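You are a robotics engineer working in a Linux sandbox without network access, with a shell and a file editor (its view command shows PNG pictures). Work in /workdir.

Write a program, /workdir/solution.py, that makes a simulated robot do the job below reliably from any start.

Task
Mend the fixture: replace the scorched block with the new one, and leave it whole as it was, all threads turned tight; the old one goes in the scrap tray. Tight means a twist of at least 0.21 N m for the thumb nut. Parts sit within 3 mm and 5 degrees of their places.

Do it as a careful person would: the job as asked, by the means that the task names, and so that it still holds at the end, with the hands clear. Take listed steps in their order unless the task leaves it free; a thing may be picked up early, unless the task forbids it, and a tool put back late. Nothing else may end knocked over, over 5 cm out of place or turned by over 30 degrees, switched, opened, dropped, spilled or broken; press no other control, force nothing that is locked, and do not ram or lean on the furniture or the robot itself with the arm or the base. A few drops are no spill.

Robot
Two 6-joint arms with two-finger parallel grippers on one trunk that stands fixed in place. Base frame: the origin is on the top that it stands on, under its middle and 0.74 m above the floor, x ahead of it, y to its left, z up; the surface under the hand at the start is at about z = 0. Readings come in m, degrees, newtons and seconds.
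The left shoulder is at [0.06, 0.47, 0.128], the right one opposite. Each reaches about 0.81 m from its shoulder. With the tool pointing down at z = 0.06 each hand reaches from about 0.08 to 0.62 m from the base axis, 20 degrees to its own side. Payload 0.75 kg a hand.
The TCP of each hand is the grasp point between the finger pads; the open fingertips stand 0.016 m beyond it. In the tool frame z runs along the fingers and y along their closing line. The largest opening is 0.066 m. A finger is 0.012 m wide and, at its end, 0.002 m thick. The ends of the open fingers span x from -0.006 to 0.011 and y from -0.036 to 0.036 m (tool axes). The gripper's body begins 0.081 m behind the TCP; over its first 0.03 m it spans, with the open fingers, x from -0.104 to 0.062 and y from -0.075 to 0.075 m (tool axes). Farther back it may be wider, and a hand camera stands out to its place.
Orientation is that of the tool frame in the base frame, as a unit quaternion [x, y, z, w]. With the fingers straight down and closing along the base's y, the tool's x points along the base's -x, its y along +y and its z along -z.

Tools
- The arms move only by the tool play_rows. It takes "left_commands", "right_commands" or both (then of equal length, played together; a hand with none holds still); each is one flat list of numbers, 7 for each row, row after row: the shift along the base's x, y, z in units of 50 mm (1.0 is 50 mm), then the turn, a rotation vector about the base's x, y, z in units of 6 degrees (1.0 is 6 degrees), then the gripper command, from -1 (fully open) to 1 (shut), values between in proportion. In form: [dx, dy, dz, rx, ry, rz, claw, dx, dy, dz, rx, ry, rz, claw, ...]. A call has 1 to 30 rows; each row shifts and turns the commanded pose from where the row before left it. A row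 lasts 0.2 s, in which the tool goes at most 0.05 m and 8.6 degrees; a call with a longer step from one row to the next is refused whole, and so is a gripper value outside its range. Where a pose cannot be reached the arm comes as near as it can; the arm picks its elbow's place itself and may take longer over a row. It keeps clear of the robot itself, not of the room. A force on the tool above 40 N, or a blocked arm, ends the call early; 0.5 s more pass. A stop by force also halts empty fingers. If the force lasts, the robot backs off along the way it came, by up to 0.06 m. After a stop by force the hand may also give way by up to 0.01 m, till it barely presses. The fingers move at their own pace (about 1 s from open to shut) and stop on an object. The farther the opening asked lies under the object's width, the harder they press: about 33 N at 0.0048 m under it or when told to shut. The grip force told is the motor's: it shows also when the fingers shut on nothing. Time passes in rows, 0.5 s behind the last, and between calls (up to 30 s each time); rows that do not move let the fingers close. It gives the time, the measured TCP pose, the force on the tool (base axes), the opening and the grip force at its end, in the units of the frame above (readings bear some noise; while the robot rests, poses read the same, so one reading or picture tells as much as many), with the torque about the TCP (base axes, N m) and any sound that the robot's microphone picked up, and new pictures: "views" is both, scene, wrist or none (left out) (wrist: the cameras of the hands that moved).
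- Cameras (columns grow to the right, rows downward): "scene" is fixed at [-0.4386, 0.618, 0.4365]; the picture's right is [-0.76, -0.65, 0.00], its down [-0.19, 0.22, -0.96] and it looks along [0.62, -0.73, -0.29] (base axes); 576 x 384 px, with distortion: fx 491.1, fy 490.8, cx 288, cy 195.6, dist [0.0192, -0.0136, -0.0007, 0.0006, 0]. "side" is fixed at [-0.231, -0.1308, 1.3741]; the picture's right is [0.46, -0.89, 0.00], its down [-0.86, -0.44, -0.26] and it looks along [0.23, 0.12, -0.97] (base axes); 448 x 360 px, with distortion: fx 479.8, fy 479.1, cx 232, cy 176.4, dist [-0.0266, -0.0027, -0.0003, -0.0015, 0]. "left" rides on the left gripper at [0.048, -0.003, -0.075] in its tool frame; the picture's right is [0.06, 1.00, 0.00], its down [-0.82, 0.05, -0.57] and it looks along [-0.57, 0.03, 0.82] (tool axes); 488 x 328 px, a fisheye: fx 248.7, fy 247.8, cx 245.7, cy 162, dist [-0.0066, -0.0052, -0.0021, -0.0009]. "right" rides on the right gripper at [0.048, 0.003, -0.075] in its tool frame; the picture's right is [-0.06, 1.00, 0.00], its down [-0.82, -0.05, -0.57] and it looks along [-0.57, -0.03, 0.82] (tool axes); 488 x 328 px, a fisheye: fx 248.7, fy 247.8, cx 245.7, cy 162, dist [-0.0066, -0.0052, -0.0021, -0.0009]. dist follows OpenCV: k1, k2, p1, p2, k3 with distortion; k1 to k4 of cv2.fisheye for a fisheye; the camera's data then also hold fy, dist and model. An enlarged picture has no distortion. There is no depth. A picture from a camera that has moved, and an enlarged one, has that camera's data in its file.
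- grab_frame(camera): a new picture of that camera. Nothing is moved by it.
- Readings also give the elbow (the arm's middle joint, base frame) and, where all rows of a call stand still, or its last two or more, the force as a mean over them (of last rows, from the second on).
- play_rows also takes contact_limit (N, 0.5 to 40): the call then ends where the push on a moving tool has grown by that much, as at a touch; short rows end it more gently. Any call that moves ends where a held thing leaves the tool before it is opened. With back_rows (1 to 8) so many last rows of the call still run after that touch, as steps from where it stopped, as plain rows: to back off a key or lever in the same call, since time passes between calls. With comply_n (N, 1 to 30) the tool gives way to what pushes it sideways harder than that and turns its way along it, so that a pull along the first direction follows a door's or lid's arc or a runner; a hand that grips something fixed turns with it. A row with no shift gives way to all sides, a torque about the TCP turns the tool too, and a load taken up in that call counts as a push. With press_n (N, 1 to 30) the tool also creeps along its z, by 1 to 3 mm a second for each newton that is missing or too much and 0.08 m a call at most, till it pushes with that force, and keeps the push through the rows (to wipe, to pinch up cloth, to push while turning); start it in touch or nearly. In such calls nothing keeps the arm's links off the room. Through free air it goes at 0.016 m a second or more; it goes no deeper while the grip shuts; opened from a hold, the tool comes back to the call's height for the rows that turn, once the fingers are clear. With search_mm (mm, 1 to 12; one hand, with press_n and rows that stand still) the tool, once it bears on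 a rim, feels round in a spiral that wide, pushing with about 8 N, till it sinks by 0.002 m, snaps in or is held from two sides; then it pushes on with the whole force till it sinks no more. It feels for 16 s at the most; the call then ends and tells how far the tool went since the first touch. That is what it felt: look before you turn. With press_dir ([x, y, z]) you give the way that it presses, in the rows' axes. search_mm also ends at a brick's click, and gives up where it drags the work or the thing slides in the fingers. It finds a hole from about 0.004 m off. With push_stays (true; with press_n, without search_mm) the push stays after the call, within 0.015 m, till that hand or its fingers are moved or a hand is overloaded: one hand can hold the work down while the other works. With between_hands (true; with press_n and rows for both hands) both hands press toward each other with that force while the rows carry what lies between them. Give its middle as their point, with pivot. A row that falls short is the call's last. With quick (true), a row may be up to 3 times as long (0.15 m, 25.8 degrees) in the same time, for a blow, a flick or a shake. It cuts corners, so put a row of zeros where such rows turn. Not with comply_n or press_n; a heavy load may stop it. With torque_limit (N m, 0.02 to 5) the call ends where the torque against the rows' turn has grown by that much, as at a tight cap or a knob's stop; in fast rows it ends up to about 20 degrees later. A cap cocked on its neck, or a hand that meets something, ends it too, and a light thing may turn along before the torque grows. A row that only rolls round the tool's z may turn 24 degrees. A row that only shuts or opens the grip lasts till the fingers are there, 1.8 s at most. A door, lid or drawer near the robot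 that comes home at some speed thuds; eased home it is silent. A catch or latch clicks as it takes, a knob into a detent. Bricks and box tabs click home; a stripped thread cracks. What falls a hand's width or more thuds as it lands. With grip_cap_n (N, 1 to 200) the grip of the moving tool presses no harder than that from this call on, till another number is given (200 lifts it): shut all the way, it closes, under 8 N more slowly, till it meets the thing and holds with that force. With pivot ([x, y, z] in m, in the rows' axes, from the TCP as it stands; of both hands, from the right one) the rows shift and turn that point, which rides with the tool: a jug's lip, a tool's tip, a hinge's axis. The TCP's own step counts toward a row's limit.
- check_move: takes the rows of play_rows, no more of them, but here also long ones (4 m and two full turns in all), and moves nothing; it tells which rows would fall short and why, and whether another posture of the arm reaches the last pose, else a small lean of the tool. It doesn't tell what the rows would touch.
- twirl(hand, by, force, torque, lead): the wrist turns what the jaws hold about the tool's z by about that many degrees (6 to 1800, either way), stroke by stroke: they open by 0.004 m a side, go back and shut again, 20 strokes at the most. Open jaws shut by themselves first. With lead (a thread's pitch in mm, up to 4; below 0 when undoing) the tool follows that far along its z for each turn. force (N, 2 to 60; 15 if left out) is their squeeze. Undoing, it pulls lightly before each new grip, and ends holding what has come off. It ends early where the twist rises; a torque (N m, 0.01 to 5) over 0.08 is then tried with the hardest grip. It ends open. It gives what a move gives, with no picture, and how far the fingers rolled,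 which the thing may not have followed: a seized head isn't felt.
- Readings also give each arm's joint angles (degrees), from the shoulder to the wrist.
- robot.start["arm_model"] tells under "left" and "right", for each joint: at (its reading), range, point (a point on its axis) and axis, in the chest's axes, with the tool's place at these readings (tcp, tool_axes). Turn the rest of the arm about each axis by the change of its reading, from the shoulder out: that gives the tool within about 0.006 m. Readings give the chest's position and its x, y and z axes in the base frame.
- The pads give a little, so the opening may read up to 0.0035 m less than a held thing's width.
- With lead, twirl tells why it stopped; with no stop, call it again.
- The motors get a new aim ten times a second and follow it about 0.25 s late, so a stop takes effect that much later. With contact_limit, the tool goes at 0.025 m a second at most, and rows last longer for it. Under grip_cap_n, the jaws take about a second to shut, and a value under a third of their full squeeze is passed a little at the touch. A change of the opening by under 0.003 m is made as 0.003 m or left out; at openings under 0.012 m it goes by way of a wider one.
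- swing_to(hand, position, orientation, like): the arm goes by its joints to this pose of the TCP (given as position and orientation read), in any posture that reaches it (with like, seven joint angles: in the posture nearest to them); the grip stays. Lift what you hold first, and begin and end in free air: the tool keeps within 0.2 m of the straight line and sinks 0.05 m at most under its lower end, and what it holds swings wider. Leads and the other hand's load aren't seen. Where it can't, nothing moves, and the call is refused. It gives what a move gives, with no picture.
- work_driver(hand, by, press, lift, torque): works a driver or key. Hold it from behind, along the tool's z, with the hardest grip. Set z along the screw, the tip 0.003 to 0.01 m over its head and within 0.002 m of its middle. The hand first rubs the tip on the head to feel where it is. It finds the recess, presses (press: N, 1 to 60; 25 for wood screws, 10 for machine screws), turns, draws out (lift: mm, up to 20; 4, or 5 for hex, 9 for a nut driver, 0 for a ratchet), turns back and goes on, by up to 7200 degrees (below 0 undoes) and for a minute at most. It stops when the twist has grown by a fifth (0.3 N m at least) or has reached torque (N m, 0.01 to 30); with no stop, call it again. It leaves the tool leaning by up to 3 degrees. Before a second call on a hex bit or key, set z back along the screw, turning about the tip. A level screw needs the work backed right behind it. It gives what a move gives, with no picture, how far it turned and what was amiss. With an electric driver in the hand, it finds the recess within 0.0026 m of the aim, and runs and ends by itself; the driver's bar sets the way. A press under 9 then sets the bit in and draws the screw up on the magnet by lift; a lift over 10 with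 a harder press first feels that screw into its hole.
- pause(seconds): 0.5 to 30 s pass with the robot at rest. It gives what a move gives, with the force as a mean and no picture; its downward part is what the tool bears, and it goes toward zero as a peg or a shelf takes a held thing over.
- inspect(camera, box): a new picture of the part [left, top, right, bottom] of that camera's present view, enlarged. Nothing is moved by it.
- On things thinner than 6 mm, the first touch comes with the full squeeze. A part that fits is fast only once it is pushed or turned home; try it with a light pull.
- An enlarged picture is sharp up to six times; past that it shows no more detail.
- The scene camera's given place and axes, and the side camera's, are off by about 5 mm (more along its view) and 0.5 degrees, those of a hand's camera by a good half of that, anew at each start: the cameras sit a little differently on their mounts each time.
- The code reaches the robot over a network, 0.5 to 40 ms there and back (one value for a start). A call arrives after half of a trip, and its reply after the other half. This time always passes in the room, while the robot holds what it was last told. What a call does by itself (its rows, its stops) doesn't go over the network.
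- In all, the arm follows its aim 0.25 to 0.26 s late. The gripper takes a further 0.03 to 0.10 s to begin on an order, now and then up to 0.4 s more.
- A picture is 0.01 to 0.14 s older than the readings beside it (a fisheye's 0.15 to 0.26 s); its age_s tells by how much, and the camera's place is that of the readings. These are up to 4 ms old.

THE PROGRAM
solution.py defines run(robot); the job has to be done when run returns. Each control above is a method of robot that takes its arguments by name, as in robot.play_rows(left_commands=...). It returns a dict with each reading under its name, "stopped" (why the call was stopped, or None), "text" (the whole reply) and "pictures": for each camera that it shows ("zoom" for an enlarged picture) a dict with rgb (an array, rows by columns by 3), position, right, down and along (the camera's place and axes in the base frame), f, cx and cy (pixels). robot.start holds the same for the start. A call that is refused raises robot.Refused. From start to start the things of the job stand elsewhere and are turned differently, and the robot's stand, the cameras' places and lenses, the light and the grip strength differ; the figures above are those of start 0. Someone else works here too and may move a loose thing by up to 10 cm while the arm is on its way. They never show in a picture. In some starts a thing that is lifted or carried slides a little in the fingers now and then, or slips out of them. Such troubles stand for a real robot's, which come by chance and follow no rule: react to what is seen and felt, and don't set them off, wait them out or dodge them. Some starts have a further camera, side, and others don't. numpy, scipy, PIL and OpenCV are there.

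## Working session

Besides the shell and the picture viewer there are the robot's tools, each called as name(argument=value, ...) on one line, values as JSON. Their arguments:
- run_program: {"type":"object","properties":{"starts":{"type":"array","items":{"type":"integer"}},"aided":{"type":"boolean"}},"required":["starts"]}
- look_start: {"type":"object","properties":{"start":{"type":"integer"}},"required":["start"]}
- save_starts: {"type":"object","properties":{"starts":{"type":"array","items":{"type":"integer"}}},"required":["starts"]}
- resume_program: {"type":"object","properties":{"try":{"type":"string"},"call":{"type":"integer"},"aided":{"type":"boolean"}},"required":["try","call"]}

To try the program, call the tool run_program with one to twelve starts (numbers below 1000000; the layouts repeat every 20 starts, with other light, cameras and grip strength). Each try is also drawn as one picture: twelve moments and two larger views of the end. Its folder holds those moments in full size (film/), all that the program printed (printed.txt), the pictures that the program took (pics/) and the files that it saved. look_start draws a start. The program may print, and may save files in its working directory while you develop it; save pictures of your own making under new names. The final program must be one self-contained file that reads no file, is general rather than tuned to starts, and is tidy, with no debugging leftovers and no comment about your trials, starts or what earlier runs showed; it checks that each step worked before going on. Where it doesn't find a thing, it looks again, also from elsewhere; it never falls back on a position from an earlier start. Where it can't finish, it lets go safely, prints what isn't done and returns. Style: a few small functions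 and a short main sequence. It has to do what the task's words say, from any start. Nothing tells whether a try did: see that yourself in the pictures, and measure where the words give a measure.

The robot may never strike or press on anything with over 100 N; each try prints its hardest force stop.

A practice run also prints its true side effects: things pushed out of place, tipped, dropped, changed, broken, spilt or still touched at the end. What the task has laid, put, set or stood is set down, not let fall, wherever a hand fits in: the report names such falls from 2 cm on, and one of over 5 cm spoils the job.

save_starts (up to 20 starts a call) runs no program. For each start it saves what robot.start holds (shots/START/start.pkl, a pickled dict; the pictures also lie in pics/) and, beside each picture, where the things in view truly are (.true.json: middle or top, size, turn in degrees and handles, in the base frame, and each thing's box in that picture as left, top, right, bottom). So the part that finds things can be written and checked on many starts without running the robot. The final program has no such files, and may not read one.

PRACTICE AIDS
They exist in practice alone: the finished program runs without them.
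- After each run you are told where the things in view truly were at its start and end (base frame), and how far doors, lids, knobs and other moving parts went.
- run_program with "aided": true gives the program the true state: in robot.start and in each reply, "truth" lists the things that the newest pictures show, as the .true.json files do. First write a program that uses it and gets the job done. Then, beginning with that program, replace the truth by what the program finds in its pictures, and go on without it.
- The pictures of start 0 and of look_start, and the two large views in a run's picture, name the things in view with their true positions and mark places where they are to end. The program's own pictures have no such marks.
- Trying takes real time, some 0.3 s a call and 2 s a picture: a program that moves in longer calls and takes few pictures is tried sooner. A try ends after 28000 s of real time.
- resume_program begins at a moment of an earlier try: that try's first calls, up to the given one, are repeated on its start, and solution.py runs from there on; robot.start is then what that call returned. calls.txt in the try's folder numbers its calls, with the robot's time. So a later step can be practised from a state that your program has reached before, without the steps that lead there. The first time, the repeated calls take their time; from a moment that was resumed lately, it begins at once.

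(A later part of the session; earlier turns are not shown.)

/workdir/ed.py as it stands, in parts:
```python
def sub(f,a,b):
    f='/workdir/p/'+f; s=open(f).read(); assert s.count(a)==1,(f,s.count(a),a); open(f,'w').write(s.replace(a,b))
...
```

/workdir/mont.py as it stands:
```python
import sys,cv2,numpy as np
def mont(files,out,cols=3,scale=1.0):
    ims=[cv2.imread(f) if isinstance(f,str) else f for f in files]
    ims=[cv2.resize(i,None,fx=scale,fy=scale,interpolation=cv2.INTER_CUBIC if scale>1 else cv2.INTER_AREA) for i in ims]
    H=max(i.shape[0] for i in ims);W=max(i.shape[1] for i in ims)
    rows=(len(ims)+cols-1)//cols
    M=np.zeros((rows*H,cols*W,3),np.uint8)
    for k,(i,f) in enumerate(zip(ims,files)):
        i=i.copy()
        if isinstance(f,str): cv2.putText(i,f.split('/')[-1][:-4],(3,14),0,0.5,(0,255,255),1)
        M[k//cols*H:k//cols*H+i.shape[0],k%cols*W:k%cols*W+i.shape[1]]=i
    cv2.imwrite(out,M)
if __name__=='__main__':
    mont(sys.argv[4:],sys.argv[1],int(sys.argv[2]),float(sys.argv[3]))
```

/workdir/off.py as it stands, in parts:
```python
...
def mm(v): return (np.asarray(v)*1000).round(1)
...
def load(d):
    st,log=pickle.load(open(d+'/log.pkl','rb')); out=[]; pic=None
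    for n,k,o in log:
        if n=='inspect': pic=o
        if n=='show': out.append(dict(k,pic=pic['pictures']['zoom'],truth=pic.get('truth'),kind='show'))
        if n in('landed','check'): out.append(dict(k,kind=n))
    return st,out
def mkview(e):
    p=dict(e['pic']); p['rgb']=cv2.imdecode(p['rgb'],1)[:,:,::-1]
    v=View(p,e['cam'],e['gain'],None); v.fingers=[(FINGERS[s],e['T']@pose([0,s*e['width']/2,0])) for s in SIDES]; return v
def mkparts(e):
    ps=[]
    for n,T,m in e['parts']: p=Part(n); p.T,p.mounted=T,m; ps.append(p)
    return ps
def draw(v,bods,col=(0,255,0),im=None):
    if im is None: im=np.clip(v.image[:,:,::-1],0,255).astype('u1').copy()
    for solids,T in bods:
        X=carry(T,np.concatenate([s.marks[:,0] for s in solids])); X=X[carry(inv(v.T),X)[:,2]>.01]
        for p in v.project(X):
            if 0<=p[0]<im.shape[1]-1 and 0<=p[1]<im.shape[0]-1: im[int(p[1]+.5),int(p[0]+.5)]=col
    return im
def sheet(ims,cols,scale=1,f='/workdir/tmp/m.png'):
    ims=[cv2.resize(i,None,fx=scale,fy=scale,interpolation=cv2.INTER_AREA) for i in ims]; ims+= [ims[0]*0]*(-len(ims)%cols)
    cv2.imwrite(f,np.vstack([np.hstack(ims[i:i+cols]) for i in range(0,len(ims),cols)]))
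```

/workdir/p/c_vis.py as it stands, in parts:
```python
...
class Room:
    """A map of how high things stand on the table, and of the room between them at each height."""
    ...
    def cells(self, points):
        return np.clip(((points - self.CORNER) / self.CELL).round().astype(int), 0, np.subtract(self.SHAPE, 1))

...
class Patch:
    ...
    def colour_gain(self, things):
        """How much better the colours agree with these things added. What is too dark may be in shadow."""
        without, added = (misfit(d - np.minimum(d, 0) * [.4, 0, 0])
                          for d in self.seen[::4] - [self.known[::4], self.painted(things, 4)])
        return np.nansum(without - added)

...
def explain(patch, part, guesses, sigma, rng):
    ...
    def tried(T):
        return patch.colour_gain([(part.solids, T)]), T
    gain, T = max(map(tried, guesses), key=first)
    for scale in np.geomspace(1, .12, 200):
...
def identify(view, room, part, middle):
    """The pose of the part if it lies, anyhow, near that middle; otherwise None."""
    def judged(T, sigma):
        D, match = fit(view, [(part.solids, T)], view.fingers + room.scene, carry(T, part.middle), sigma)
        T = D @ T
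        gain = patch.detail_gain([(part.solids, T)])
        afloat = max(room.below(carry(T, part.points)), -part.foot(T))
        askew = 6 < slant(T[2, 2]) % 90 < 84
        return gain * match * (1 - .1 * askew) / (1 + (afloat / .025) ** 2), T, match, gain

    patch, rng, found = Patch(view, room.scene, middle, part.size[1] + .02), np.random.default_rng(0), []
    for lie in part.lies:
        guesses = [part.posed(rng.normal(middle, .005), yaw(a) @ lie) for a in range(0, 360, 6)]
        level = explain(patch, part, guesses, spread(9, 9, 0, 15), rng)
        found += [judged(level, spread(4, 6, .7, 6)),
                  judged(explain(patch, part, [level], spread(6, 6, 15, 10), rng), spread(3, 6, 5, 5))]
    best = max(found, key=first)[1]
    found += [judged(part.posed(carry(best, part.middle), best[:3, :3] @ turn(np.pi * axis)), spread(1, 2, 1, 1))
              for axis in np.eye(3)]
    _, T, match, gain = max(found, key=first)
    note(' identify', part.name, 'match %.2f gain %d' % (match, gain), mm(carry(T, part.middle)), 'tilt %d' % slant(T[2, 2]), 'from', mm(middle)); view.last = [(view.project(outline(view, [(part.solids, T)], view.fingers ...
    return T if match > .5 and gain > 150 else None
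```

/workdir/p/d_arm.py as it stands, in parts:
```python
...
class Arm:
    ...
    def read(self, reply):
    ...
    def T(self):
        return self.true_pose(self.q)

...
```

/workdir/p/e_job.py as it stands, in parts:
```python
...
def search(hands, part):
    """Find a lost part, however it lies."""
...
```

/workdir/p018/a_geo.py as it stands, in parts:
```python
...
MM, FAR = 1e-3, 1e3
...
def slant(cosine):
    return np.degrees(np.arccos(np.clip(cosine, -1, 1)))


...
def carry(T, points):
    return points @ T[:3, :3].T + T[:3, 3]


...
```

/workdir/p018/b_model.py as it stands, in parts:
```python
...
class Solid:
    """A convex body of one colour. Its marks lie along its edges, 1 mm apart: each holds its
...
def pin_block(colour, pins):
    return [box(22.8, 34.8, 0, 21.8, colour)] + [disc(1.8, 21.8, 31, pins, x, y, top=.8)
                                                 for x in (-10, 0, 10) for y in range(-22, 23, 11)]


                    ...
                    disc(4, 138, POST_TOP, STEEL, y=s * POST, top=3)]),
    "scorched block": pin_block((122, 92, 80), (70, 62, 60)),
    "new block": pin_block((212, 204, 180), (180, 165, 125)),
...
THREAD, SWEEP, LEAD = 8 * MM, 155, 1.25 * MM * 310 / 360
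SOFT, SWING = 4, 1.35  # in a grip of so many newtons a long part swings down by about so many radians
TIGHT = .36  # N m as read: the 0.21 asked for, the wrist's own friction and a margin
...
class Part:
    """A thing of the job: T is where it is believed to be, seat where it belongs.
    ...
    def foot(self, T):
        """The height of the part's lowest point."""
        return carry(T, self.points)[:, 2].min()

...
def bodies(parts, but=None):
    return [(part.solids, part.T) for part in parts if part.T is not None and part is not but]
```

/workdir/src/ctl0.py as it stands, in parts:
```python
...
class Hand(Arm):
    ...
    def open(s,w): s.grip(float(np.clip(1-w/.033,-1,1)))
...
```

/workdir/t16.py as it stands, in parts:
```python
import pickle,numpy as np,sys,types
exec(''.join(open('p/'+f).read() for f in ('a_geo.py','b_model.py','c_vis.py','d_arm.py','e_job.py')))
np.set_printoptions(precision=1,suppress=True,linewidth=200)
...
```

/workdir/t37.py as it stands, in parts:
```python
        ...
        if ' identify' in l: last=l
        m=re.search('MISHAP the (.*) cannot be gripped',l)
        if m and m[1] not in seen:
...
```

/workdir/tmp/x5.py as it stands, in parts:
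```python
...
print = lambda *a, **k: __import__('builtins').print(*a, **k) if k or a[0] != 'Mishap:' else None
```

```bash
cd /workdir; cat p/z_dev.py; cat tmp/x5.py; cat sm.py; cat t34.py
```

```text
# ======================= development harness
import pickle, time, traceback, base64, zlib, io, sys
np.set_printoptions(precision=2, suppress=True, linewidth=200)
OUT = open('out.txt', 'w'); STATE = {}
def mm(v): return (np.asarray(v) * 1000).round(1)
def note(*a): r = STATE['robot']; print('%4d %5.0f' % (r.n, r.t), *a, file=OUT, flush=True)
def extra(o): return ' ; '.join(l for l in o['text'].split('\n') if not l.startswith(('left', 'right', 'chest', 't:', 'truth')))[:300]
class Log:
    def __init__(s, robot): s.r = robot; s.start = robot.start; s.Refused = robot.Refused; s.log = []; s.n = 0; s.t = 0
    def __getattr__(s, name):
        def f(**k):
            o = getattr(s.r, name)(**k); s.n += 1; s.t = o.get('t', s.t)
            c = dict(o)
            if c.get('pictures'): c['pictures'] = {a: dict(p, rgb=cv2.imencode('.jpg', p['rgb'][:, :, ::-1], [1, 96, cv2.IMWRITE_JPEG_SAMPLING_FACTOR, cv2.IMWRITE_JPEG_SAMPLING_FACTOR_444])[1]) for a, p in c['pictures'].items()}
            s.log.append((name, dict(k, n=s.n), c))
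            if name not in ('inspect', 'grab_frame') and extra(o) and not o.get('stopped') and 'every row' not in o['text']: note('TEXT', extra(o))
            return o
        return f
def show(hand, view, D=None):
    im = np.clip(view.image[:, :, ::-1], 0, 255).astype('u1').copy()
    for uv, res, w in getattr(view, 'last', []):
        for p, r, ww in zip(uv, res, w):
            cv2.circle(im, tuple(int(x) for x in np.round(p * 8)), 5, (0, 255, 0) if ww > 0 and abs(r) < 1 else (0, 0, 255), -1, cv2.LINE_AA, 3)
    r = STATE['robot']; cv2.imwrite('d%04d.jpg' % r.n, im)
    r.log.append(('show', dict(n=r.n, hand=hand.name, cam=view.T, T=hand.T, q=hand.q, D=D, gain=hand.gain, width=hand.width, held=hand.held and hand.held.name, parts=[(p.name, p.T, p.mounted) for p in hand.parts]), None))
NAMES = {'nut': 'thumb nut', 'collar': 'thrust collar', 'sleeve': 'spacer sleeve', 'bridge': 'pressure bridge', 'plate': 'nest plate'}
def snap(hand, part=None):
    r = STATE['robot']; o = r.grab_frame(camera='scene'); cv2.imwrite('s%04d.jpg' % r.n, o['pictures']['scene']['rgb'][:, :, ::-1])
    for t in o.get('truth', []): (not part or t['name'] == NAMES.get(part.name, part.name)) and note('    truth', t['name'], t.get('centre'), t.get('yaw'), t.get('tilt'), t.get('foot_top_z'))
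def checkpoint(name, *args):
    hands = STATE['hands']; parts = hands[0].parts; r = STATE['robot']
    note('=====', name, *[getattr(a, 'name', getattr(a, '__name__', '')) for a in args])
    r.log.append(('check', dict(n=r.n, name=name, hands=[{k: parts.index(v) if isinstance(v, Part) else v for k, v in h.__dict__.items() if k not in ('robot', 'parts', 'o', 'other')} for h in hands],
                                parts=[{k: v for k, v in p.__dict__.items() if k not in ('solids', 'points')} for p in parts]), None))
def restore(robot, c):
    parts = []
    for d in c['parts']: p = Part(d['name']); keep = {k: getattr(p, k) for k in ('width', 'hold', 'entry', 'size')}; p.__dict__.update(d, **keep); parts.append(p)
    hands = []
    for d in c['hands']:
        h = Hand.__new__(Hand); h.__dict__.update(d, robot=robot, parts=parts, o=robot.start); h.held = None if h.held is None else parts[h.held]; hands.append(h)
    hands[0].other, hands[1].other = hands[::-1]; STATE['hands'] = hands; robot.n = c['n']
    return hands, parts
_run = run
def run(robot):
    robot = STATE['robot'] = Log(robot); t0 = time.time()
    try:
        if 'CHECK' in globals(): resume(*restore(robot, pickle.loads(zlib.decompress(base64.b64decode(CHECK)))))
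        else: _run(robot)
    except Exception:
        note(traceback.format_exc()); print('CRASH', traceback.format_exc()[-300:])
    finally:
        pickle.dump(({k: v for k, v in robot.start.items() if k != 'pictures'}, robot.log), open('log.pkl', 'wb'))
        print('real %.0f s' % (time.time() - t0))

DROPS, UPTO = ('sleeve', 'bridge', 'plate', 'scorched block', 'new block'), 11
_set_down, _travel, DONE = set_down, Hand.travel, set()
def travel(hand, goal):
    part = hand.held
    if part and part.name in DROPS and part.name not in DONE:
        DONE.add(part.name); rng = STATE['rng']; hand.other.retire()
        A, B = hand.T, goal; u = rng.uniform(.2, 1)
        hand.glide(nudge(gap(A, B) * u, A[:3, 3]) @ A); note('DROP', part.name, '%.2f' % u, mm(hand.T[:3, 3]))
        hand.claw = -1.; hand.glide(nudge(gap(A, B) * min(1, u + .4), A[:3, 3]) @ A); hand.grip(0); hand.robot.pause(seconds=1)
        raise Mishap('practice drop')
    _travel(hand, goal)
Hand.travel = travel
def set_down(hand, part, place):
    ok = _set_down(hand, part, place)
    if place[2, 2] < .99: snap(hand, part)
    return ok
_lower = Hand.lower
def lower(self, goal, beyond):
    if goal[2, 2] > -.95: snap(self, self.held)
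    return _lower(self, goal, beyond)
Hand.lower = lower
def mend(hands, parts):
    global SOFT
    rng = STATE['rng'] = np.random.default_rng(int(hands[0].robot.start['pictures']['scene']['rgb'].sum())); SOFT = float(rng.choice([2, 3, 4, 6])); note('SOFT', SOFT)
    old, new, stack = survey(hands, parts)
    for part in stack:
        if part.long:
            hand = able(hands, part)[0]
            part.berth = free_place(hand, part, inv(hand.gripping(part, np.eye(4))), hand)
    for step, hs, part in ([(take_off, able(hands, p), p) for p in stack[::-1]] + [(scrap, hands[1:], old), (put_on, hands[:1], new)])[:UPTO]:
        if STATE['robot'].t > 1700: break
        STATE['t0'] = STATE['robot'].t
        try: perform(step, hs, part); note('RESULT ok', part.name); print('ok', part.name, end='; ')
        except (Mishap, TimeoutError) as e:
            STATE['t0'] = 1e9; note('RESULT FAILED', part.name); print('FAILED', part.name, end='; '); [free_hand(h) for h in hands]; part.mounted = False
        snap(hs[0], part)
    STATE['t0'] = 1e9
_view = Hand.view
def view(self, *a):
    if STATE['robot'].t > STATE.get('t0', 1e9) + 400: raise TimeoutError
    return _view(self, *a)
Hand.view = view
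print = lambda *a, **k: __import__('builtins').print(*a, **k) if k or a[0] != 'Mishap:' else None
import sys,glob,re
key=sys.argv[2]
for f in sorted(glob.glob('runs/%s*/out.txt'%sys.argv[1])):
    L=open(f).read().split('\n'); on=False; out=[]; t0=0
    soft=[l.split()[-1] for l in L if 'SOFT' in l]
    for l in L:
        if 'DROP '+key in l: on=True; t0=int(l.split()[1]); out.append('@'+l.split()[0])
        if not on: continue
        if 'truth' in l and key in l: m=re.search(r'\[(.*?)\] (\S+) (\S+)',l); out.append('(%s t%s)'%(','.join('%d'%(float(v)*1e3) for v in m[1].split(',')),m[3])) if m else 0
        if 'MISHAP' in l and 'practice' not in l: out.append('!'+l.split()[0]+' '+l.split('MISHAP ')[1].replace('the ','').replace(key,'').replace('stopped in row','stop')[:34])
        if 'chosen' in l and -9<float(l.split()[4])<-.9 and not l.split()[4].endswith('000'): out.append('g%s%s/%s'%(l.split()[3][0],l.split()[4][:4],l.split('lean ')[1].split()[0]))
        if 'RESULT' in l: out.append(l.split()[3]+' %ds'%(int(l.split()[1])-t0)); on=2
        if on==2 and '=====' in l: on=False
    o=[x for i,x in enumerate(out) if not(x[0]=='(' and x in out[max(0,i-3):i])]
    print(f[14:17],*soft,' '.join(o))
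from off import *
import json
from multiprocessing import Pool
class Fake:
    Refused=KeyError
    def __init__(s,st): s.start=st
    def check_move(s,**k): return dict(text='every row is in reach')
Hand.retire=lambda s:None; Hand.rise=lambda s:None
def setup(n):
    st=pickle.load(open(f'shots/{n}/start.pkl','rb')); tr={}
    for f in glob.glob(f'shots/{n}/pics/*.true.json'):
        j=json.load(open(f)); tr.update({t['name']:t for t in (j['things'] if isinstance(j,dict) else j)})
    parts=[]; H=[Hand(Fake(st),k,parts) for k in('left','right')]; H[0].other,H[1].other=H[::-1]
    for h in H: h.q=h.line(h.T,h.home,h.q,.03)[-1]
    P=lambda k:pose([*tr[k]['centre'][:2],0],yaw(tr[k]['yaw']+90)); place=P('nest plate')
    old,*stack=[Part(name, place @ pose([0, y * MM, z * MM]), True) for name, y, z in STACK]
    new,tray,leaf,rb=Part('new block',old.seat),Part('tray'),Part('leaflet'),Part('robot'); new.T,tray.T,leaf.T,rb.T=P('new block'),P('scrap tray'),P('leaflet') if 'leaflet' in tr else None,np.eye(4)
    parts+=[Part('fixture',place,True),old,*stack,new,tray,leaf,rb]; return H,parts,stack
def job(n):
    global note
    H,parts,stack=setup(n); log=[]
    import off; off.note=lambda *a: log.append('%s%d/%d'%(a[1][0],float(a[2])*1e3,int(a[5].split()[1])))
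    for p in stack:
        if p.long: h=able(H,p)[0]; p.berth=free_place(h,p,inv(h.gripping(p,np.eye(4))),h)
    log.clear()
    for p in stack[::-1]:
        h=able(H,p)[0]; h.tried=[]; p.mounted=False; p.T=None; p.T=free_place(h,p,inv(h.gripping(p,np.eye(4))),h)
    im=cv2.applyColorMap((np.sqrt(Room(bodies(parts)).tops/.3).clip(0,1)*255).astype('u1'),cv2.COLORMAP_TURBO)[50:420,60:540][::-1,::-1].copy(); log.append('|')
    for p in [parts[-4]]+stack:
        h=able(H,p)[0] if p in stack else H[0]; h.tried=[]; t0=time.time(); w=h.choose(ways_to_grip(h,p,Room(bodies(parts,p)))); log[-1]+='' if w and w[-1] else '!!'; p.T=p.seat
    cv2.putText(im,str(n),(5,30),0,1,(255,255,255),2)
    return '%d '%n+' '.join(log)+' %.1fs'%(time.time()-t0),im
if __name__=='__main__':
    with Pool(2) as p: R=p.map(job,range(20))
    for r in R: print(r[0])
    sheet([r[1] for r in R],5,.65)
```

```bash
cd /workdir; python3 - <<'E'
import pickle,numpy as np
st=pickle.load(open('shots/0/start.pkl','rb'))
print(st['arm_model']['left']['range'], st['arm_model']['left']['at'])
print(st['arm_model']['right']['range'])
E
grep -h identify runs/019*/out.txt runs/018*/out.txt | awk '{print}' | python3 -c "
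import sys,re,collections
R=collections.defaultdict(list)
for l in sys.stdin:
    m=re.search(r'identify (.*) match (\S+) gain (\S+) \[(.*?)\] tilt (\d+)',l)
    if float(m[2])>.5 and int(m[3])>150: R[m[1]].append(round(float(m[4].split()[2])))
for k,v in R.items(): print(k,sorted(v))
"
python3 sm.py 019 scorched; python3 sm.py 019 new
```

```text
[[-175.0, 175.0], [-104.0, 70.0], [0.0, 0.0], [2.0, 178.0], [-175.0, 175.0], [-105.0, 126.0], [-175.0, 175.0]] [59.85, 10.67, 0.0, 63.55, 0.03, 106.68, 59.55]
[[-175.0, 175.0], [-104.0, 70.0], [0.0, 0.0], [2.0, 178.0], [-175.0, 175.0], [-105.0, 126.0], [-175.0, 175.0]]
bridge [3, 3, 4, 4, 4, 4, 4, 4, 4, 4, 4, 4, 4, 5, 5, 5, 5, 5, 5, 5, 6, 6, 6, 6, 6, 6, 6, 6, 6, 6, 6, 6, 6, 6, 7, 7, 7, 8, 8, 8, 8, 9, 9, 11, 13, 14, 17, 25, 26, 26, 26, 26, 27, 27, 27, 27, 27, 28, 29, 29, 29, 29, 29, 29, 29, 29, 29, 30, 30, 30, 30, 30, 30, 30]
sleeve [4, 6, 9, 9, 9, 9, 9, 10, 10, 10, 10, 10, 10, 10, 11, 11, 11, 11, 11, 11, 11, 11, 11, 11, 11, 11, 12, 12, 12, 12, 12, 12, 12, 12, 12, 13, 15, 15, 15, 16, 16, 16, 16, 16, 16, 16, 61, 61, 62, 62]
plate [2, 3, 3, 3, 3, 3, 3, 3, 3, 3, 3, 4, 4, 4, 4, 4, 4, 4, 4, 4, 4, 4, 4, 4, 4, 4, 5, 5, 5, 5, 5, 6, 6, 6, 6, 6, 6, 8, 9, 9, 9, 10, 10, 10, 10, 10, 10, 10, 10, 11, 11, 11, 11, 12, 12, 12, 12, 54, 54, 64, 65, 65]
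scorched block [-134, -118, -94, -93, -54, -54, -36, -23, 7, 7, 8, 8, 8, 8, 8, 8, 8, 8, 9, 9, 9, 9, 9, 9, 10, 10, 10, 10, 10, 10, 10, 11, 11, 11, 13, 13, 14, 15, 15, 16, 17, 17, 17, 17, 17, 17, 17, 17, 18, 18, 18, 18, 18, 18, 18, 19, 19, 21, 21, 22, 22, 23, 23, 24, 24, 25, 25, 31, 31, 54, 54, 55, 55]
new block [10, 11, 11, 11, 12, 12, 12, 12, 12, 12, 12, 12, 12, 12, 12, 12, 12, 12, 12, 12, 13, 13, 13, 13, 13, 13, 15, 17, 18, 18, 19, 19, 19, 20, 20, 20, 21, 21, 21, 21, 21, 21, 21, 22, 22, 22, 22, 23, 24, 35, 36, 36, 56, 56, 57, 57, 57, 57, 57, 57, 57, 57, 58, 58, 58, 58, 58, 58, 58, 58, 60, 60, 60, 60, 60, 60, 60, 60, 60, 61, 61, 61, 61, 63]
collar [1, 2, 2, 4, 4, 4]
440 3.0 @799 (111,-137,16 t0) !834  block cannot be gripped where it  !851  block cannot be gripped where it  !868  block cannot be gripped where it  gr-3.1/9 !894 right hand has met something !912  block cannot be gripped where it  !929  block cannot be gripped where it  FAILED 160s
441 4.0 @656 (174,-13,61 t0) gl-3.2/32 (92,41,27 t3) ok 134s (194,-242,20 t0)
442 4.0 
444 6.0 @642 (240,-261,27 t90) gr-1.3/1 (-20,-241,35 t48) (-11,-240,27 t48) ok 103s (230,-247,20 t0)
445 4.0 
447 4.0 @599 (149,-220,16 t180) !632  block cannot be gripped where it  !647  block cannot be gripped where it  !662  block cannot be gripped where it  !677  block cannot be gripped where it  !692  block cannot be gripped where it  !707  block cannot be gripped where it  FAILED 136s
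450 6.0 @681 !716  block cannot be gripped where it  gr-3.2/28 gr-1.2/5 ok 179s
452 6.0 @765 (202,-181,16 t0) gr-1.3/4 !790 stop 11 (right hand): force on too (210,-165,16 t0) gr-1.7/18 !811 stop 11 (right hand): force on too (220,-147,16 t0) gr-3.8/41 !834  block is not where it was (221,-147,15 t0) !869  block cannot be gripped where it  (221,-147,16 t0) !886  block cannot be gripped where it  !915  block cannot be gripped where it  FAILED 183s
453 2.0 @668 (221,-235,20 t0) gr-1.5/3 ok 56s (221,-271,20 t0)
455 3.0 @774 (267,-182,17 t171) gr-4.6/13 (-57,-272,46 t124) (-50,-283,16 t180) gr-3.1/44 (331,-207,46 t94) (331,-206,35 t90) gr-1.2/1 (-60,-242,49 t47) (-63,-244,16 t0) ok 219s (245,-330,20 t0)
457 3.0 @681 (228,-292,20 t0) ok 69s (232,-313,20 t0)
459 6.0 
440 3.0 @948 (137,87,61 t0) !964  block cannot be gripped where it  !975  block cannot be gripped where it  !986  block cannot be gripped where it  !997  block cannot be gripped where it  !1008  block cannot be gripped where it  !1019  block cannot be gripped where it  FAILED 97s
441 4.0 @794 (171,148,61 t0) gl-1.9/29 (173,251,27 t1) ok 106s (220,60,61 t0)
442 4.0 
444 6.0 @755 (119,77,63 t12) ok 49s (170,10,61 t0)
445 4.0 
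447 4.0 @727 (178,35,63 t7) !743  block cannot be gripped where it  !754  block cannot be gripped where it  !765  block cannot be gripped where it  !776  block cannot be gripped where it  !787  block cannot be gripped where it  !798  block cannot be gripped where it  FAILED 105s
450 6.0 @865 gl-2.4/29 !893 stop 5 (left hand): held thing lef gl-2.3/23 (82,125,29 t1) gl-3.2/41 !946  block is not where it was (83,114,25 t14) ok 136s (220,60,61 t0)
452 6.0 @996 (374,206,16 t0) ok 69s (220,10,61 t0)
453 2.0 @742 (320,243,16 t180) gl-3.2/41 (138,283,48 t97) (137,279,35 t90) gl-1.1/0 (-37,205,49 t48) (-30,196,16 t0) ok 170s (270,10,61 t0)
455 3.0 @986 (412,114,16 t0) !1043  block cannot be gripped where it  !1052  block cannot be gripped where it  !1061  block cannot be gripped where it  !1070  block cannot be gripped where it  !1079  block cannot be gripped where it  !1089  block cannot be gripped where it  FAILED 129s
457 3.0 @760 (81,-5,16 t180) !789  block cannot be gripped where it  !800  block cannot be gripped where it  !811  block cannot be gripped where it  !822  block cannot be gripped where it  !833  block cannot be gripped where it  !860  block cannot be gripped where it  FAILED 149s
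459 6.0 
```

```bash
cd /workdir; cat off.py; python3 - <<'E'
import pickle,numpy as np,glob
for f in sorted(glob.glob('runs/018*/log.pkl'))+sorted(glob.glob('runs/019*/log.pkl')):
    st,log=pickle.load(open(f,'rb'))
    q=np.array([np.degrees(k['q']) for n,k,o in log if n=='glide'])
    print(f[5:17],q.min(0).round(),q.max(0).round(), np.sort(q[:,4])[[0,3,10,30]].round())
E
```

```text
"""offline access to logged views"""
import pickle,glob,time,sys
src=''.join(open('/workdir/p/'+f).read() for f in sorted(__import__('os').listdir('/workdir/p')) if f[0]!='z' and f.endswith('.py'))
exec(compile(src,'all.py','exec'))
np.set_printoptions(precision=2,suppress=True,linewidth=200)
def mm(v): return (np.asarray(v)*1000).round(1)
def note(*a): pass
def show(*a): pass
def load(d):
    st,log=pickle.load(open(d+'/log.pkl','rb')); out=[]; pic=None
    for n,k,o in log:
        if n=='inspect': pic=o
        if n=='show': out.append(dict(k,pic=pic['pictures']['zoom'],truth=pic.get('truth'),kind='show'))
        if n in('landed','check'): out.append(dict(k,kind=n))
    return st,out
def mkview(e):
    p=dict(e['pic']); p['rgb']=cv2.imdecode(p['rgb'],1)[:,:,::-1]
    v=View(p,e['cam'],e['gain'],None); v.fingers=[(FINGERS[s],e['T']@pose([0,s*e['width']/2,0])) for s in SIDES]; return v
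def mkparts(e):
    ps=[]
    for n,T,m in e['parts']: p=Part(n); p.T,p.mounted=T,m; ps.append(p)
    return ps
def draw(v,bods,col=(0,255,0),im=None):
    if im is None: im=np.clip(v.image[:,:,::-1],0,255).astype('u1').copy()
    for solids,T in bods:
        X=carry(T,np.concatenate([s.marks[:,0] for s in solids])); X=X[carry(inv(v.T),X)[:,2]>.01]
        for p in v.project(X):
            if 0<=p[0]<im.shape[1]-1 and 0<=p[1]<im.shape[0]-1: im[int(p[1]+.5),int(p[0]+.5)]=col
    return im
def sheet(ims,cols,scale=1,f='/workdir/tmp/m.png'):
    ims=[cv2.resize(i,None,fx=scale,fy=scale,interpolation=cv2.INTER_AREA) for i in ims]; ims+= [ims[0]*0]*(-len(ims)%cols)
    cv2.imwrite(f,np.vstack([np.hstack(ims[i:i+cols]) for i in range(0,len(ims),cols)]))
018_start412 [  26.  -36.   47.   -3.   44. -155.] [102.  34. 143.   3. 114. 155.] [44. 45. 46. 48.]
018_start413 [  38.  -36.   49.  -11.   44. -155.] [ 96.  42. 144.   0. 113. 155.] [44. 44. 46. 50.]
018_start414 [  17.  -35.   36.   -3.   45. -155.] [125.  41. 148.   1. 112. 155.] [45. 46. 47. 50.]
018_start415 [  37.  -36.   21.   -1.   46. -155.] [113.  50. 145.   2. 112. 155.] [46. 47. 49. 51.]
018_start416 [  26.  -35.   48.   -3.   46. -155.] [109.  31. 147.   5. 113. 155.] [46. 46. 48. 50.]
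018_start417 [  34.  -36.   47.   -2.   41. -155.] [ 97.  31. 147.   2. 112. 155.] [41. 43. 45. 48.]
018_start418 [  36.  -36.   47.   -0.   45. -156.] [ 95.  37. 145.   5. 114. 155.] [45. 46. 47. 50.]
018_start419 [  38.  -36.   40.   -5.   42. -155.] [108.  45. 146.   5. 112. 157.] [42. 43. 45. 48.]
018_start420 [  33.  -36.   46.   -1.   43. -155.] [ 97.  31. 146.   2. 114. 155.] [43. 45. 46. 48.]
018_start424 [  25.  -35.   48.   -1.   46. -155.] [ 99.  31. 146.   3. 114. 155.] [46. 46. 47. 49.]
018_start426 [  39.  -35.   40.   -4.   42. -155.] [100.  46. 149.   3. 111. 155.] [42. 44. 45. 47.]
018_start429 [  21.  -36.   20.   -5.   42. -155.] [109.  53. 144.   0. 114. 155.] [42. 43. 44. 47.]
019_start440 [ -24.  -42.   32.  -77.   23. -155.] [109.  35. 161. 117. 119. 155.] [23. 23. 36. 48.]
019_start441 [  20.  -44.   35.  -96.   17. -155.] [153.  47. 164.  54. 120. 155.] [17. 18. 26. 46.]
019_start442 [  43.  -48.   22.  -17.    5. -161.] [131.  64. 165. 137. 126. 155.] [ 5. 12. 19. 46.]
019_start444 [  -1.  -35.   48.  -11.   41. -155.] [108.  37. 149.  67. 114. 155.] [41. 42. 45. 48.]
019_start445 [  23.  -36.   31.  -36.    6. -155.] [115.  36. 152.  73. 120. 155.] [ 6. 23. 44. 51.]
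019_start447 [  23.  -39.   42.   -4.   17. -155.] [124.  34. 159. 128. 118. 155.] [17. 39. 47. 50.]
019_start450 [  24.  -40.   44.  -46.    4. -176.] [140.  43. 160. 164. 119. 155.] [ 4.  4.  5. 11.]
019_start452 [   9.  -45.   48.  -77.    4. -155.] [143.  34. 162.  83. 116. 155.] [ 4. 25. 26. 45.]
019_start453 [  24.  -35.   49.  -57.   44. -155.] [111.  42. 145.  28. 115. 171.] [44. 45. 47. 50.]
019_start455 [  34.  -36.   47.  -71.   -4. -166.] [154.  34. 155. 131. 121. 155.] [-4. -2. 15. 17.]
019_start457 [  38.  -45.   30.  -52.   13. -155.] [140.  44. 160.  82. 117. 155.] [13. 24. 25. 29.]
019_start459 [  42.  -46.   47.  -68.  -20. -155.] [110.  33. 169.  74. 125. 155.] [-20. -16.  -8.   6.]
```

```bash
cd /workdir; python3 sm.py 019 plate | cut -c1-330; cat > t38.py <<'E'
from off import *
cases=[]
for d in sorted(glob.glob('runs/019*')):
    st,log=pickle.load(open(d+'/log.pkl','rb'))
    L=open(d+'/out.txt').read().split('\n'); seen=set()
    for l in L:
        if 'cannot be gripped' in l:
            name=l.split('MISHAP the ')[1].split(' cannot')[0]; n=int(l.split()[0])
            if name in seen: continue
            seen.add(name)
            c=[k for a,k,o in log if a=='check' and k['n']==n][-1]
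            cases.append((d[-3:],name,n,c,st))
pickle.dump(cases,open('tmp/ungrip.pkl','wb'))
ims=[]
for s,name,n,c,st in cases:
    ps=[]
    for d in c['parts']: p=Part(d['name']); p.T=d['T']; p.mounted=d['mounted']; ps.append(p)
    part=[p for p in ps if p.name==name][0]
    r=Room(bodies(ps,part)); me=Room(bodies([part])).tops>0
    im=cv2.applyColorMap((np.sqrt(r.tops/.3).clip(0,1)*255).astype('u1'),cv2.COLORMAP_TURBO); im[me]=255
    i,j=r.cells(part.T[:3,3])[:2]; im=np.pad(im,((80,80),(80,80),(0,0)))[i:i+160,j:j+160][::-1,::-1].copy()
    im=cv2.resize(im,None,fx=1.7,fy=1.7); cv2.putText(im,'%s %s t%d'%(s,name[:5],slant(part.T[2,2])),(5,20),0,.6,(255,255,255),2); ims.append(im); print(s,name,n,mm(part.T[:3,3]))
sheet(ims,4)
E
OMP_NUM_THREADS=1 python3 t38.py
```

```text
440 3.0 @674 (64,112,7 t180) gl-2.1/41 (83,159,233 t116) (-11,269,40 t24) (-13,270,7 t0) ok 102s (30,183,7 t0)
441 4.0 @542 (119,126,7 t0) gl-1.4/0 ok 81s (73,181,7 t0)
442 4.0 @625 (56,-100,7 t180) gr-3.1/24 !653 right arm has fallen short (89,-51,150 t107) !655 right arm has fallen short (89,-45,142 t107) !657 right arm has fallen short (89,-46,139 t107) !659 right arm has fallen short (90,-48,138 t108) !661 right arm has fallen short (90,-51,138 t108) !663 right arm has fallen short (89,-45,
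444 6.0 @494 (67,87,7 t0) gl-1.4/0 gl-1.1/5 ok 117s (20,178,7 t0)
445 4.0 @587 (70,37,7 t0) gl-2.4/35 !629 stop 8 (left hand): held thing lef (77,43,57 t34) gl-1.4/2 !653 stop 3 (left hand): force on tool  (77,39,63 t42) !655 stop 4 (left hand): force on tool  (77,36,67 t48) !657 stop 4 (left hand): force on tool  (77,34,68 t50) !799  is not to be found (77,35,67 t48) gl-1.4/0 !901 stop 3 (lef
447 4.0 @526 (105,-114,7 t0) gr-1.0/0 ok 44s (76,-151,7 t0)
450 6.0 @537 (33,149,7 t180) gl-3.5/5 (37,145,292 t164) (80,199,100 t128) (81,229,7 t180) !640 left arm has fallen short !642 left arm has fallen short !644 left arm has fallen short !646 left arm has fallen short !648 left arm has fallen short (81,221,14 t171) !650 stop 2 (left hand): force on tool  (83,214,7 t180) FAILED 105s
452 6.0 @578 (239,200,7 t0) gl-2.2/35 (263,378,18 t1) gl-1.2/5 !657 stop 5 (left hand): held thing lef (260,375,7 t0) gl-1.2/6 ok 168s (262,388,7 t0)
453 2.0 @542 (72,40,7 t0) gl-1.4/1 ok 103s (118,81,7 t0)
455 3.0 @600 (96,-30,7 t180) gr-2.4/35 (118,-76,233 t111) (130,-65,48 t30) (130,-57,7 t0) ok 134s (120,-73,7 t0)
457 3.0 @551 (-7,116,7 t180) gl-2.0/41 (-47,143,236 t114) (-2,247,37 t22) (-3,248,7 t0) ok 106s (41,193,7 t0)
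459 6.0 @524 (88,92,7 t180) gl-2.1/34 !564 left hand has met something !566 left arm has fallen short !568 stop 1 (left hand): force on tool  gl-2.4/23 (89,103,269 t150) !598 stop 6 (left hand): force on tool  (91,172,84 t91) (117,233,62 t134) (127,253,7 t180) gl-2.5/24 (125,247,291 t164) !690 left arm has fallen short (78,185,8
440 scorched block 834 [ 107.  -130.4   -3.6]
440 new block 964 [134.7  92.6  46.5]
447 scorched block 632 [ 150.4 -217.3   28.7]
447 new block 743 [182.   34.5  50.3]
450 scorched block 716 [ 184.3 -133.7   23.9]
452 scorched block 869 [ 219.2 -144.9   -0.7]
455 new block 1043 [410.1 109.7   1.5]
457 new block 789 [79.4 -8.2 29.2]
```

View /workdir/tmp/m.png

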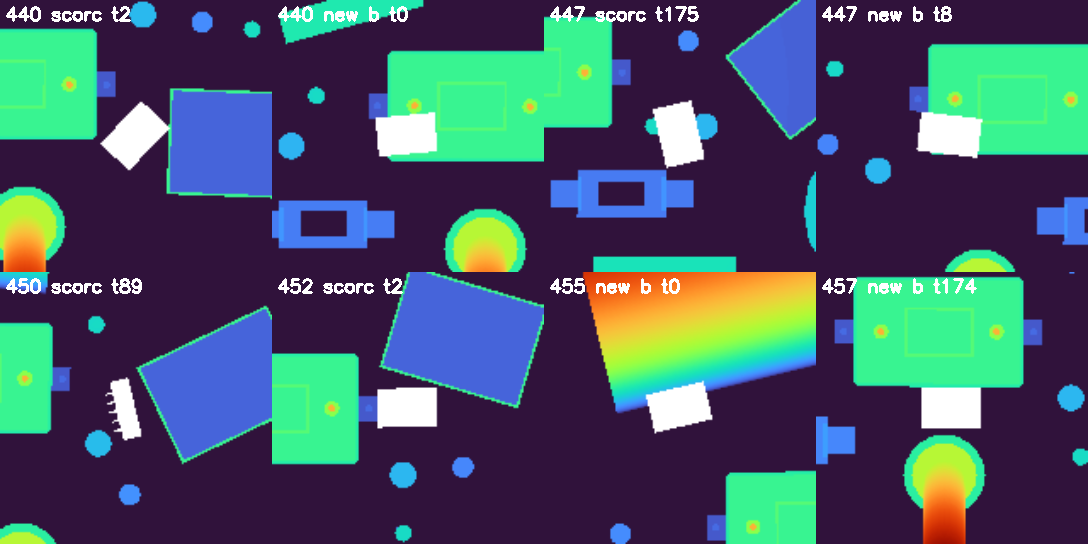

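```bash
cd /workdir; grep -n "identify\|DROP\|truth scor" runs/019_start452/out.txt | sed -n '/DROP scor/,/DROP new/p' | cut -c1-150 | head -20; python3 mont.py tmp/m.png 3 0.6 $(grep "identify scor" runs/019_start452/out.txt | head -3 | awk '{printf "runs/019_start452/d%04d.jpg ", $1}')
```

```text
563: 765   877 DROP scorched block 0.40 [219.9 -82.3 183.8]
567: 769   882     truth scorched block [0.202, -0.181, 0.016] 91.0 0 [0.0, 0.031]
578: 783   895  identify scorched block match 0.60 gain 312 [ 205.8 -168.9  -23.3] tilt 87 from [ 267.1 -163.    14.9]
579: 785   899  identify scorched block match 0.60 gain 213 [ 190.7 -172.9 -118. ] tilt 89 from [ 205.8 -168.9  -23.3]
586: 791   907     truth scorched block [0.21, -0.165, 0.016] 91.0 0 [0.0, 0.031]
606: 804   920  identify scorched block match 0.58 gain 320 [ 219.4 -160.6  -94.1] tilt 172 from [ 190.7 -172.9 -118. ]
608: 806   924  identify scorched block match 0.60 gain 271 [ 219.5 -172.6  -93.4] tilt 89 from [ 219.4 -160.6  -94.1]
617: 812   936     truth scorched block [0.22, -0.147, 0.016] 90.0 0 [0.0, 0.031]
637: 825   950  identify scorched block match 0.60 gain 353 [ 221.5 -146.1  -53.9] tilt 178 from [ 219.5 -172.6  -93.4]
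639: 827   955  identify scorched block match 0.59 gain 358 [ 221.7 -146.2  -53.8] tilt 178 from [ 221.5 -146.1  -53.9]
650: 835   967     truth scorched block [0.221, -0.147, 0.015] 91.0 0 [0.0, 0.031]
670: 848   982  identify scorched block match 0.58 gain 239 [ 215.7 -140.3 -133.7] tilt 177 from [ 221.7 -146.2  -53.8]
672: 850   985  identify scorched block match 0.46 gain 89 [ 243.5 -149.1 -151.4] tilt 88 from [ 215.7 -140.3 -133.7]
679: 858   992  identify scorched block match 0.72 gain 416 [ 219.  -144.7   10.5] tilt 2 from [ 218.  -142.    10.9]
682: 860   996  identify scorched block match 0.64 gain 256 [ 226.2 -151.2  -36.2] tilt 175 from [ 212.  -194.    10.9]
688: 865  1001  identify scorched block match 0.73 gain 423 [ 218.9 -144.3   10.1] tilt 2 from [ 219.  -144.7   10.5]
690: 867  1005  identify scorched block match 0.73 gain 443 [ 219.3 -144.3   10.2] tilt 2 from [ 218.9 -144.3   10.1]
695: 870  1011     truth scorched block [0.221, -0.147, 0.016] 91.0 0 [0.0, 0.031]
713: 882  1020  identify scorched block match 0.85 gain 623 [ 220.  -144.2    9. ] tilt 3 from [ 219.3 -144.3   10.2]
715: 884  1024  identify scorched block match 0.85 gain 586 [ 219.8 -144.1    9.1] tilt 3 from [ 220.  -144.2    9. ]
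```

View /workdir/tmp/m.png

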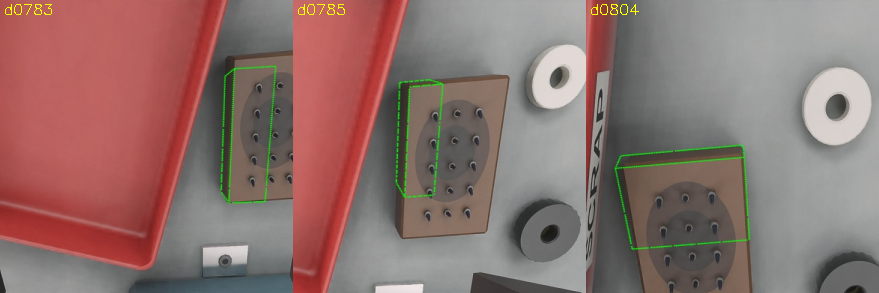

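```bash
cd /workdir; for f in t35.py t36.py t37.py; do echo "## $f"; head -c 700 $f; echo; done; python3 - <<'E'
import cv2,numpy as np
im=cv2.imread('runs/019_start452/d0785.jpg')[:,:,::-1]
for u,v in ((300,225),(320,260),(275,285),(340,150),(215,150),(235,210),(300,370)): print((u,v),im[v-2:v+3,u-2:u+3].reshape(-1,3).mean(0).round())
E
```

```text
## t35.py
from off import *
from multiprocessing import Pool
def job(a):
    d,n=a; st,es=load(d); e=[e for e in es if e['kind']=='show' and e['n']==n][0]; v=mkview(e); ps=mkparts(e); part=Part('tray'); scene=bodies([p for p in ps if p.name!='tray']); shape=[(part.solids,np.eye(4))]; r=[]
    for T in likely_places(v,shape,part.size,[yaw(a) for a in range(-90,90,15)],scene):
        D,m=fit(v,[(part.solids,T)],v.fingers+scene,T[:3,3],spread(8,8,2.5,6)); r.append('%.2f %s %d'%(m,mm((D@T)[:2,3]),heading(D@T)))
    return d,n,r
import re
A=[(f[:-8],int(l.split()[0])) for f in sorted(glob.glob('runs/01[5-7]*/out.txt')) for l in open(f) if re.search(r'spot tray 0\.4',l)]
with Pool(2) as p:
    for r in p.m
## t36.py
from off import *
ims=[]
st,es=load('runs/018_start413')
for e in es:
    if e['kind']=='show' and e['n'] in (446,457,483,490): ims.append(np.clip(mkview(e).image[:,:,::-1],0,255).astype('u1'))
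for d,key in (('runs/018_start412','measure new'),('runs/018_start412','measure scorched'),('runs/018_start426','measure new'),('runs/018_start426','measure scorched')):
    n=[int(l.split()[0]) for l in open(d+'/out.txt') if key in l][0 if 'new' in key else -1]; st,es=load(d)
    ims+=[np.clip(mkview(e).image[:,:,::-1],0,255).astype('u1') for e in es if e['kind']=='show' and e['n']==n][:1]
sheet(ims,4,.75)

## t37.py
import re,glob,subprocess
fs=[]
for f in sorted(glob.glob('runs/019*/out.txt')):
    seen=set(); last=None
    for l in open(f):
        if ' identify' in l: last=l
        m=re.search('MISHAP the (.*) cannot be gripped',l)
        if m and m[1] not in seen:
            seen.add(m[1]); print(f[14:17],last.strip()); fs.append(f[:-7]+'d%04d.jpg'%int(last.split()[0]))
subprocess.run(['python3','mont.py','tmp/m.png','4','0.7']+fs)

(300, 225) [80. 72. 69.]
(320, 260) [107.  97.  94.]
(275, 285) [91. 90. 88.]
(340, 150) [140. 117. 103.]
(215, 150) [129. 110.  99.]
(235, 210) [100.  91.  86.]
(300, 370) [138. 115. 101.]
```

```bash
cd /workdir; cat > t39.py <<'E'
from off import *
import re,collections
from multiprocessing import Pool
NAMES = {'nut': 'thumb nut', 'collar': 'thrust collar', 'sleeve': 'spacer sleeve', 'bridge': 'pressure bridge', 'plate': 'nest plate'}
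def job(d):
    st,es=load(d); R=[]
    for l in open(d+'/out.txt'):
        m=re.search(r'identify (.*) match .* from \[(.*)\]',l)
        if not m or sys.argv[1] not in m[1]: continue
        n=int(l.split()[0]); mid=np.array(m[2].split(),float)*MM
        if mid[2]<-.01: continue
        e=[e for e in es if e['kind']=='show' and e['n']==n][-1]; v=mkview(e); ps=[p for p in mkparts(e)]; part=Part(m[1])
        tr=[t for t in e['truth'] or [] if t['name']==NAMES.get(m[1],m[1])]
        T=identify(v,Room(bodies(ps)),part,mid)
        near=min([norm(np.array(t['centre'])-mid) for t in tr]+[9])
        if T is None: r='miss' if near<.04 else 'none'
        else:
            c=carry(T,part.middle); ok=[t for t in tr if norm(np.array(t['centre'])-c)<.02 and (abs(t.get('tilt',0)-slant(T[2,2]))<15 or part.round)]
            r='ok' if ok else 'WRONG'
        R.append((r,d[5:],n,m[1]))
    return R
with Pool(2) as p: R=sum(p.map(job,sorted(glob.glob('runs/01[6-9]*'))),[])
print(collections.Counter(r[0] for r in R)); print([r for r in R if r[0] in('WRONG','miss')])
E
time OMP_NUM_THREADS=1 python3 t39.py scorched
cat > tmp/e1.py <<'E'
from ed import *
sub('b_model.py','''    "scorched block": pin_block((122, 92, 80), (70, 62, 60)),''','''    "scorched block": pin_block((128, 102, 90), (70, 62, 60)) + [
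        Solid([(17 * np.cos(a), 25 * np.sin(a), z) for a in np.radians(range(0, 360, 20)) for z in (21, 21.82)],
              (98, 88, 84), blurred=True)],''')
sub('b_model.py','SOFT, SWING = 4,','SOFT, SWING = 2,')
sub('c_vis.py','''        return patch.colour_gain([(part.solids, T)]), T
''','''        return patch.colour_gain([(part.solids, T)]) + 1e5 * min(0, part.foot(T) + .008), T
''')
sub('c_vis.py','''    return T if match > .5 and gain > 150 else None''','''    return T if match > .5 and gain > 150 and part.foot(T) > -.016 else None''')
E
PYTHONPATH=. python3 tmp/e1.py; OMP_NUM_THREADS=1 python3 t39.py scorched
```

```text
Counter({'ok': 54, 'WRONG': 13, 'none': 5})
[('WRONG', '019_start450', 707, 'scorched block'), ('WRONG', '019_start450', 712, 'scorched block'), ('WRONG', '019_start450', 714, 'scorched block'), ('WRONG', '019_start450', 729, 'scorched block'), ('WRONG', '019_start450', 731, 'scorched block'), ('WRONG', '019_start450', 768, 'scorched block'), ('WRONG', '019_start450', 770, 'scorched block'), ('WRONG', '019_start450', 807, 'scorched block'), ('WRONG', '019_start450', 809, 'scorched block'), ('WRONG', '019_start452', 783, 'scorched block'), ('WRONG', '019_start452', 860, 'scorched block'), ('WRONG', '019_start453', 686, 'scorched block'), ('WRONG', '019_start453', 688, 'scorched block')]
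Counter({'ok': 54, 'WRONG': 13, 'none': 5})
[('WRONG', '019_start450', 707, 'scorched block'), ('WRONG', '019_start450', 712, 'scorched block'), ('WRONG', '019_start450', 714, 'scorched block'), ('WRONG', '019_start450', 729, 'scorched block'), ('WRONG', '019_start450', 731, 'scorched block'), ('WRONG', '019_start450', 768, 'scorched block'), ('WRONG', '019_start450', 770, 'scorched block'), ('WRONG', '019_start450', 807, 'scorched block'), ('WRONG', '019_start450', 809, 'scorched block'), ('WRONG', '019_start452', 783, 'scorched block'), ('WRONG', '019_start452', 860, 'scorched block'), ('WRONG', '019_start453', 686, 'scorched block'), ('WRONG', '019_start453', 688, 'scorched block')]
real	2m35.756s
user	4m38.533s
sys	0m3.392s
```

```bash
cd /workdir; cat > t40.py <<'E'
from off import *
import re
ims=[]
for d,n in [('019_start450',707),('019_start450',731),('019_start450',770),('019_start450',809),('019_start452',783),('019_start452',860),('019_start453',688)]:
    d='runs/'+d; st,es=load(d)
    l=[l for l in open(d+'/out.txt') if ' identify' in l and int(l.split()[0])==n][0]
    m=re.search(r'identify (.*) match .* from \[(.*)\]',l); mid=np.array(m[2].split(),float)*MM
    e=[e for e in es if e['kind']=='show' and e['n']==n][-1]; v=mkview(e); ps=mkparts(e); part=Part(m[1])
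    T=identify(v,Room(bodies(ps)),part,mid)
    print(d,n,mm(mid),T is not None and (mm(carry(T,part.middle)),round(slant(T[2,2]))),[(t['centre'],t.get('tilt')) for t in e['truth'] or [] if t['name']==m[1]])
    ims.append(cv2.resize(draw(v,[(part.solids,T)] if T is not None else []),(300,300)))
sheet(ims,4)
E
OMP_NUM_THREADS=1 python3 t40.py
```

```text
runs/019_start450 707 [ 178.  -110.    10.9] (array([ 180.8, -124.5,   21.6]), 89) []
runs/019_start450 731 [ 182.4 -122.5   21.3] (array([ 182.4, -122.7,   21.5]), 90) []
runs/019_start450 770 [ -12.9 -154.7   25. ] (array([ -13.2, -154.8,   24.8]), 90) []
runs/019_start450 809 [  12.  -151.7   12.8] (array([  11.8, -151.4,   12.9]), 4) []
runs/019_start452 783 [ 267.1 -163.    14.9] (array([ 212.5, -177.9,   17.3]), 86) [([0.202, -0.181, 0.016], 0)]
runs/019_start452 860 [ 212.  -194.    10.9] (array([ 221.2, -146.3,   17.1]), 163) [([0.221, -0.147, 0.016], 0)]
runs/019_start453 688 [ 244.4 -233.6   16.4] (array([ 244.4, -233.3,   14.7]), 3) [([0.221, -0.235, 0.02], 0)]
```

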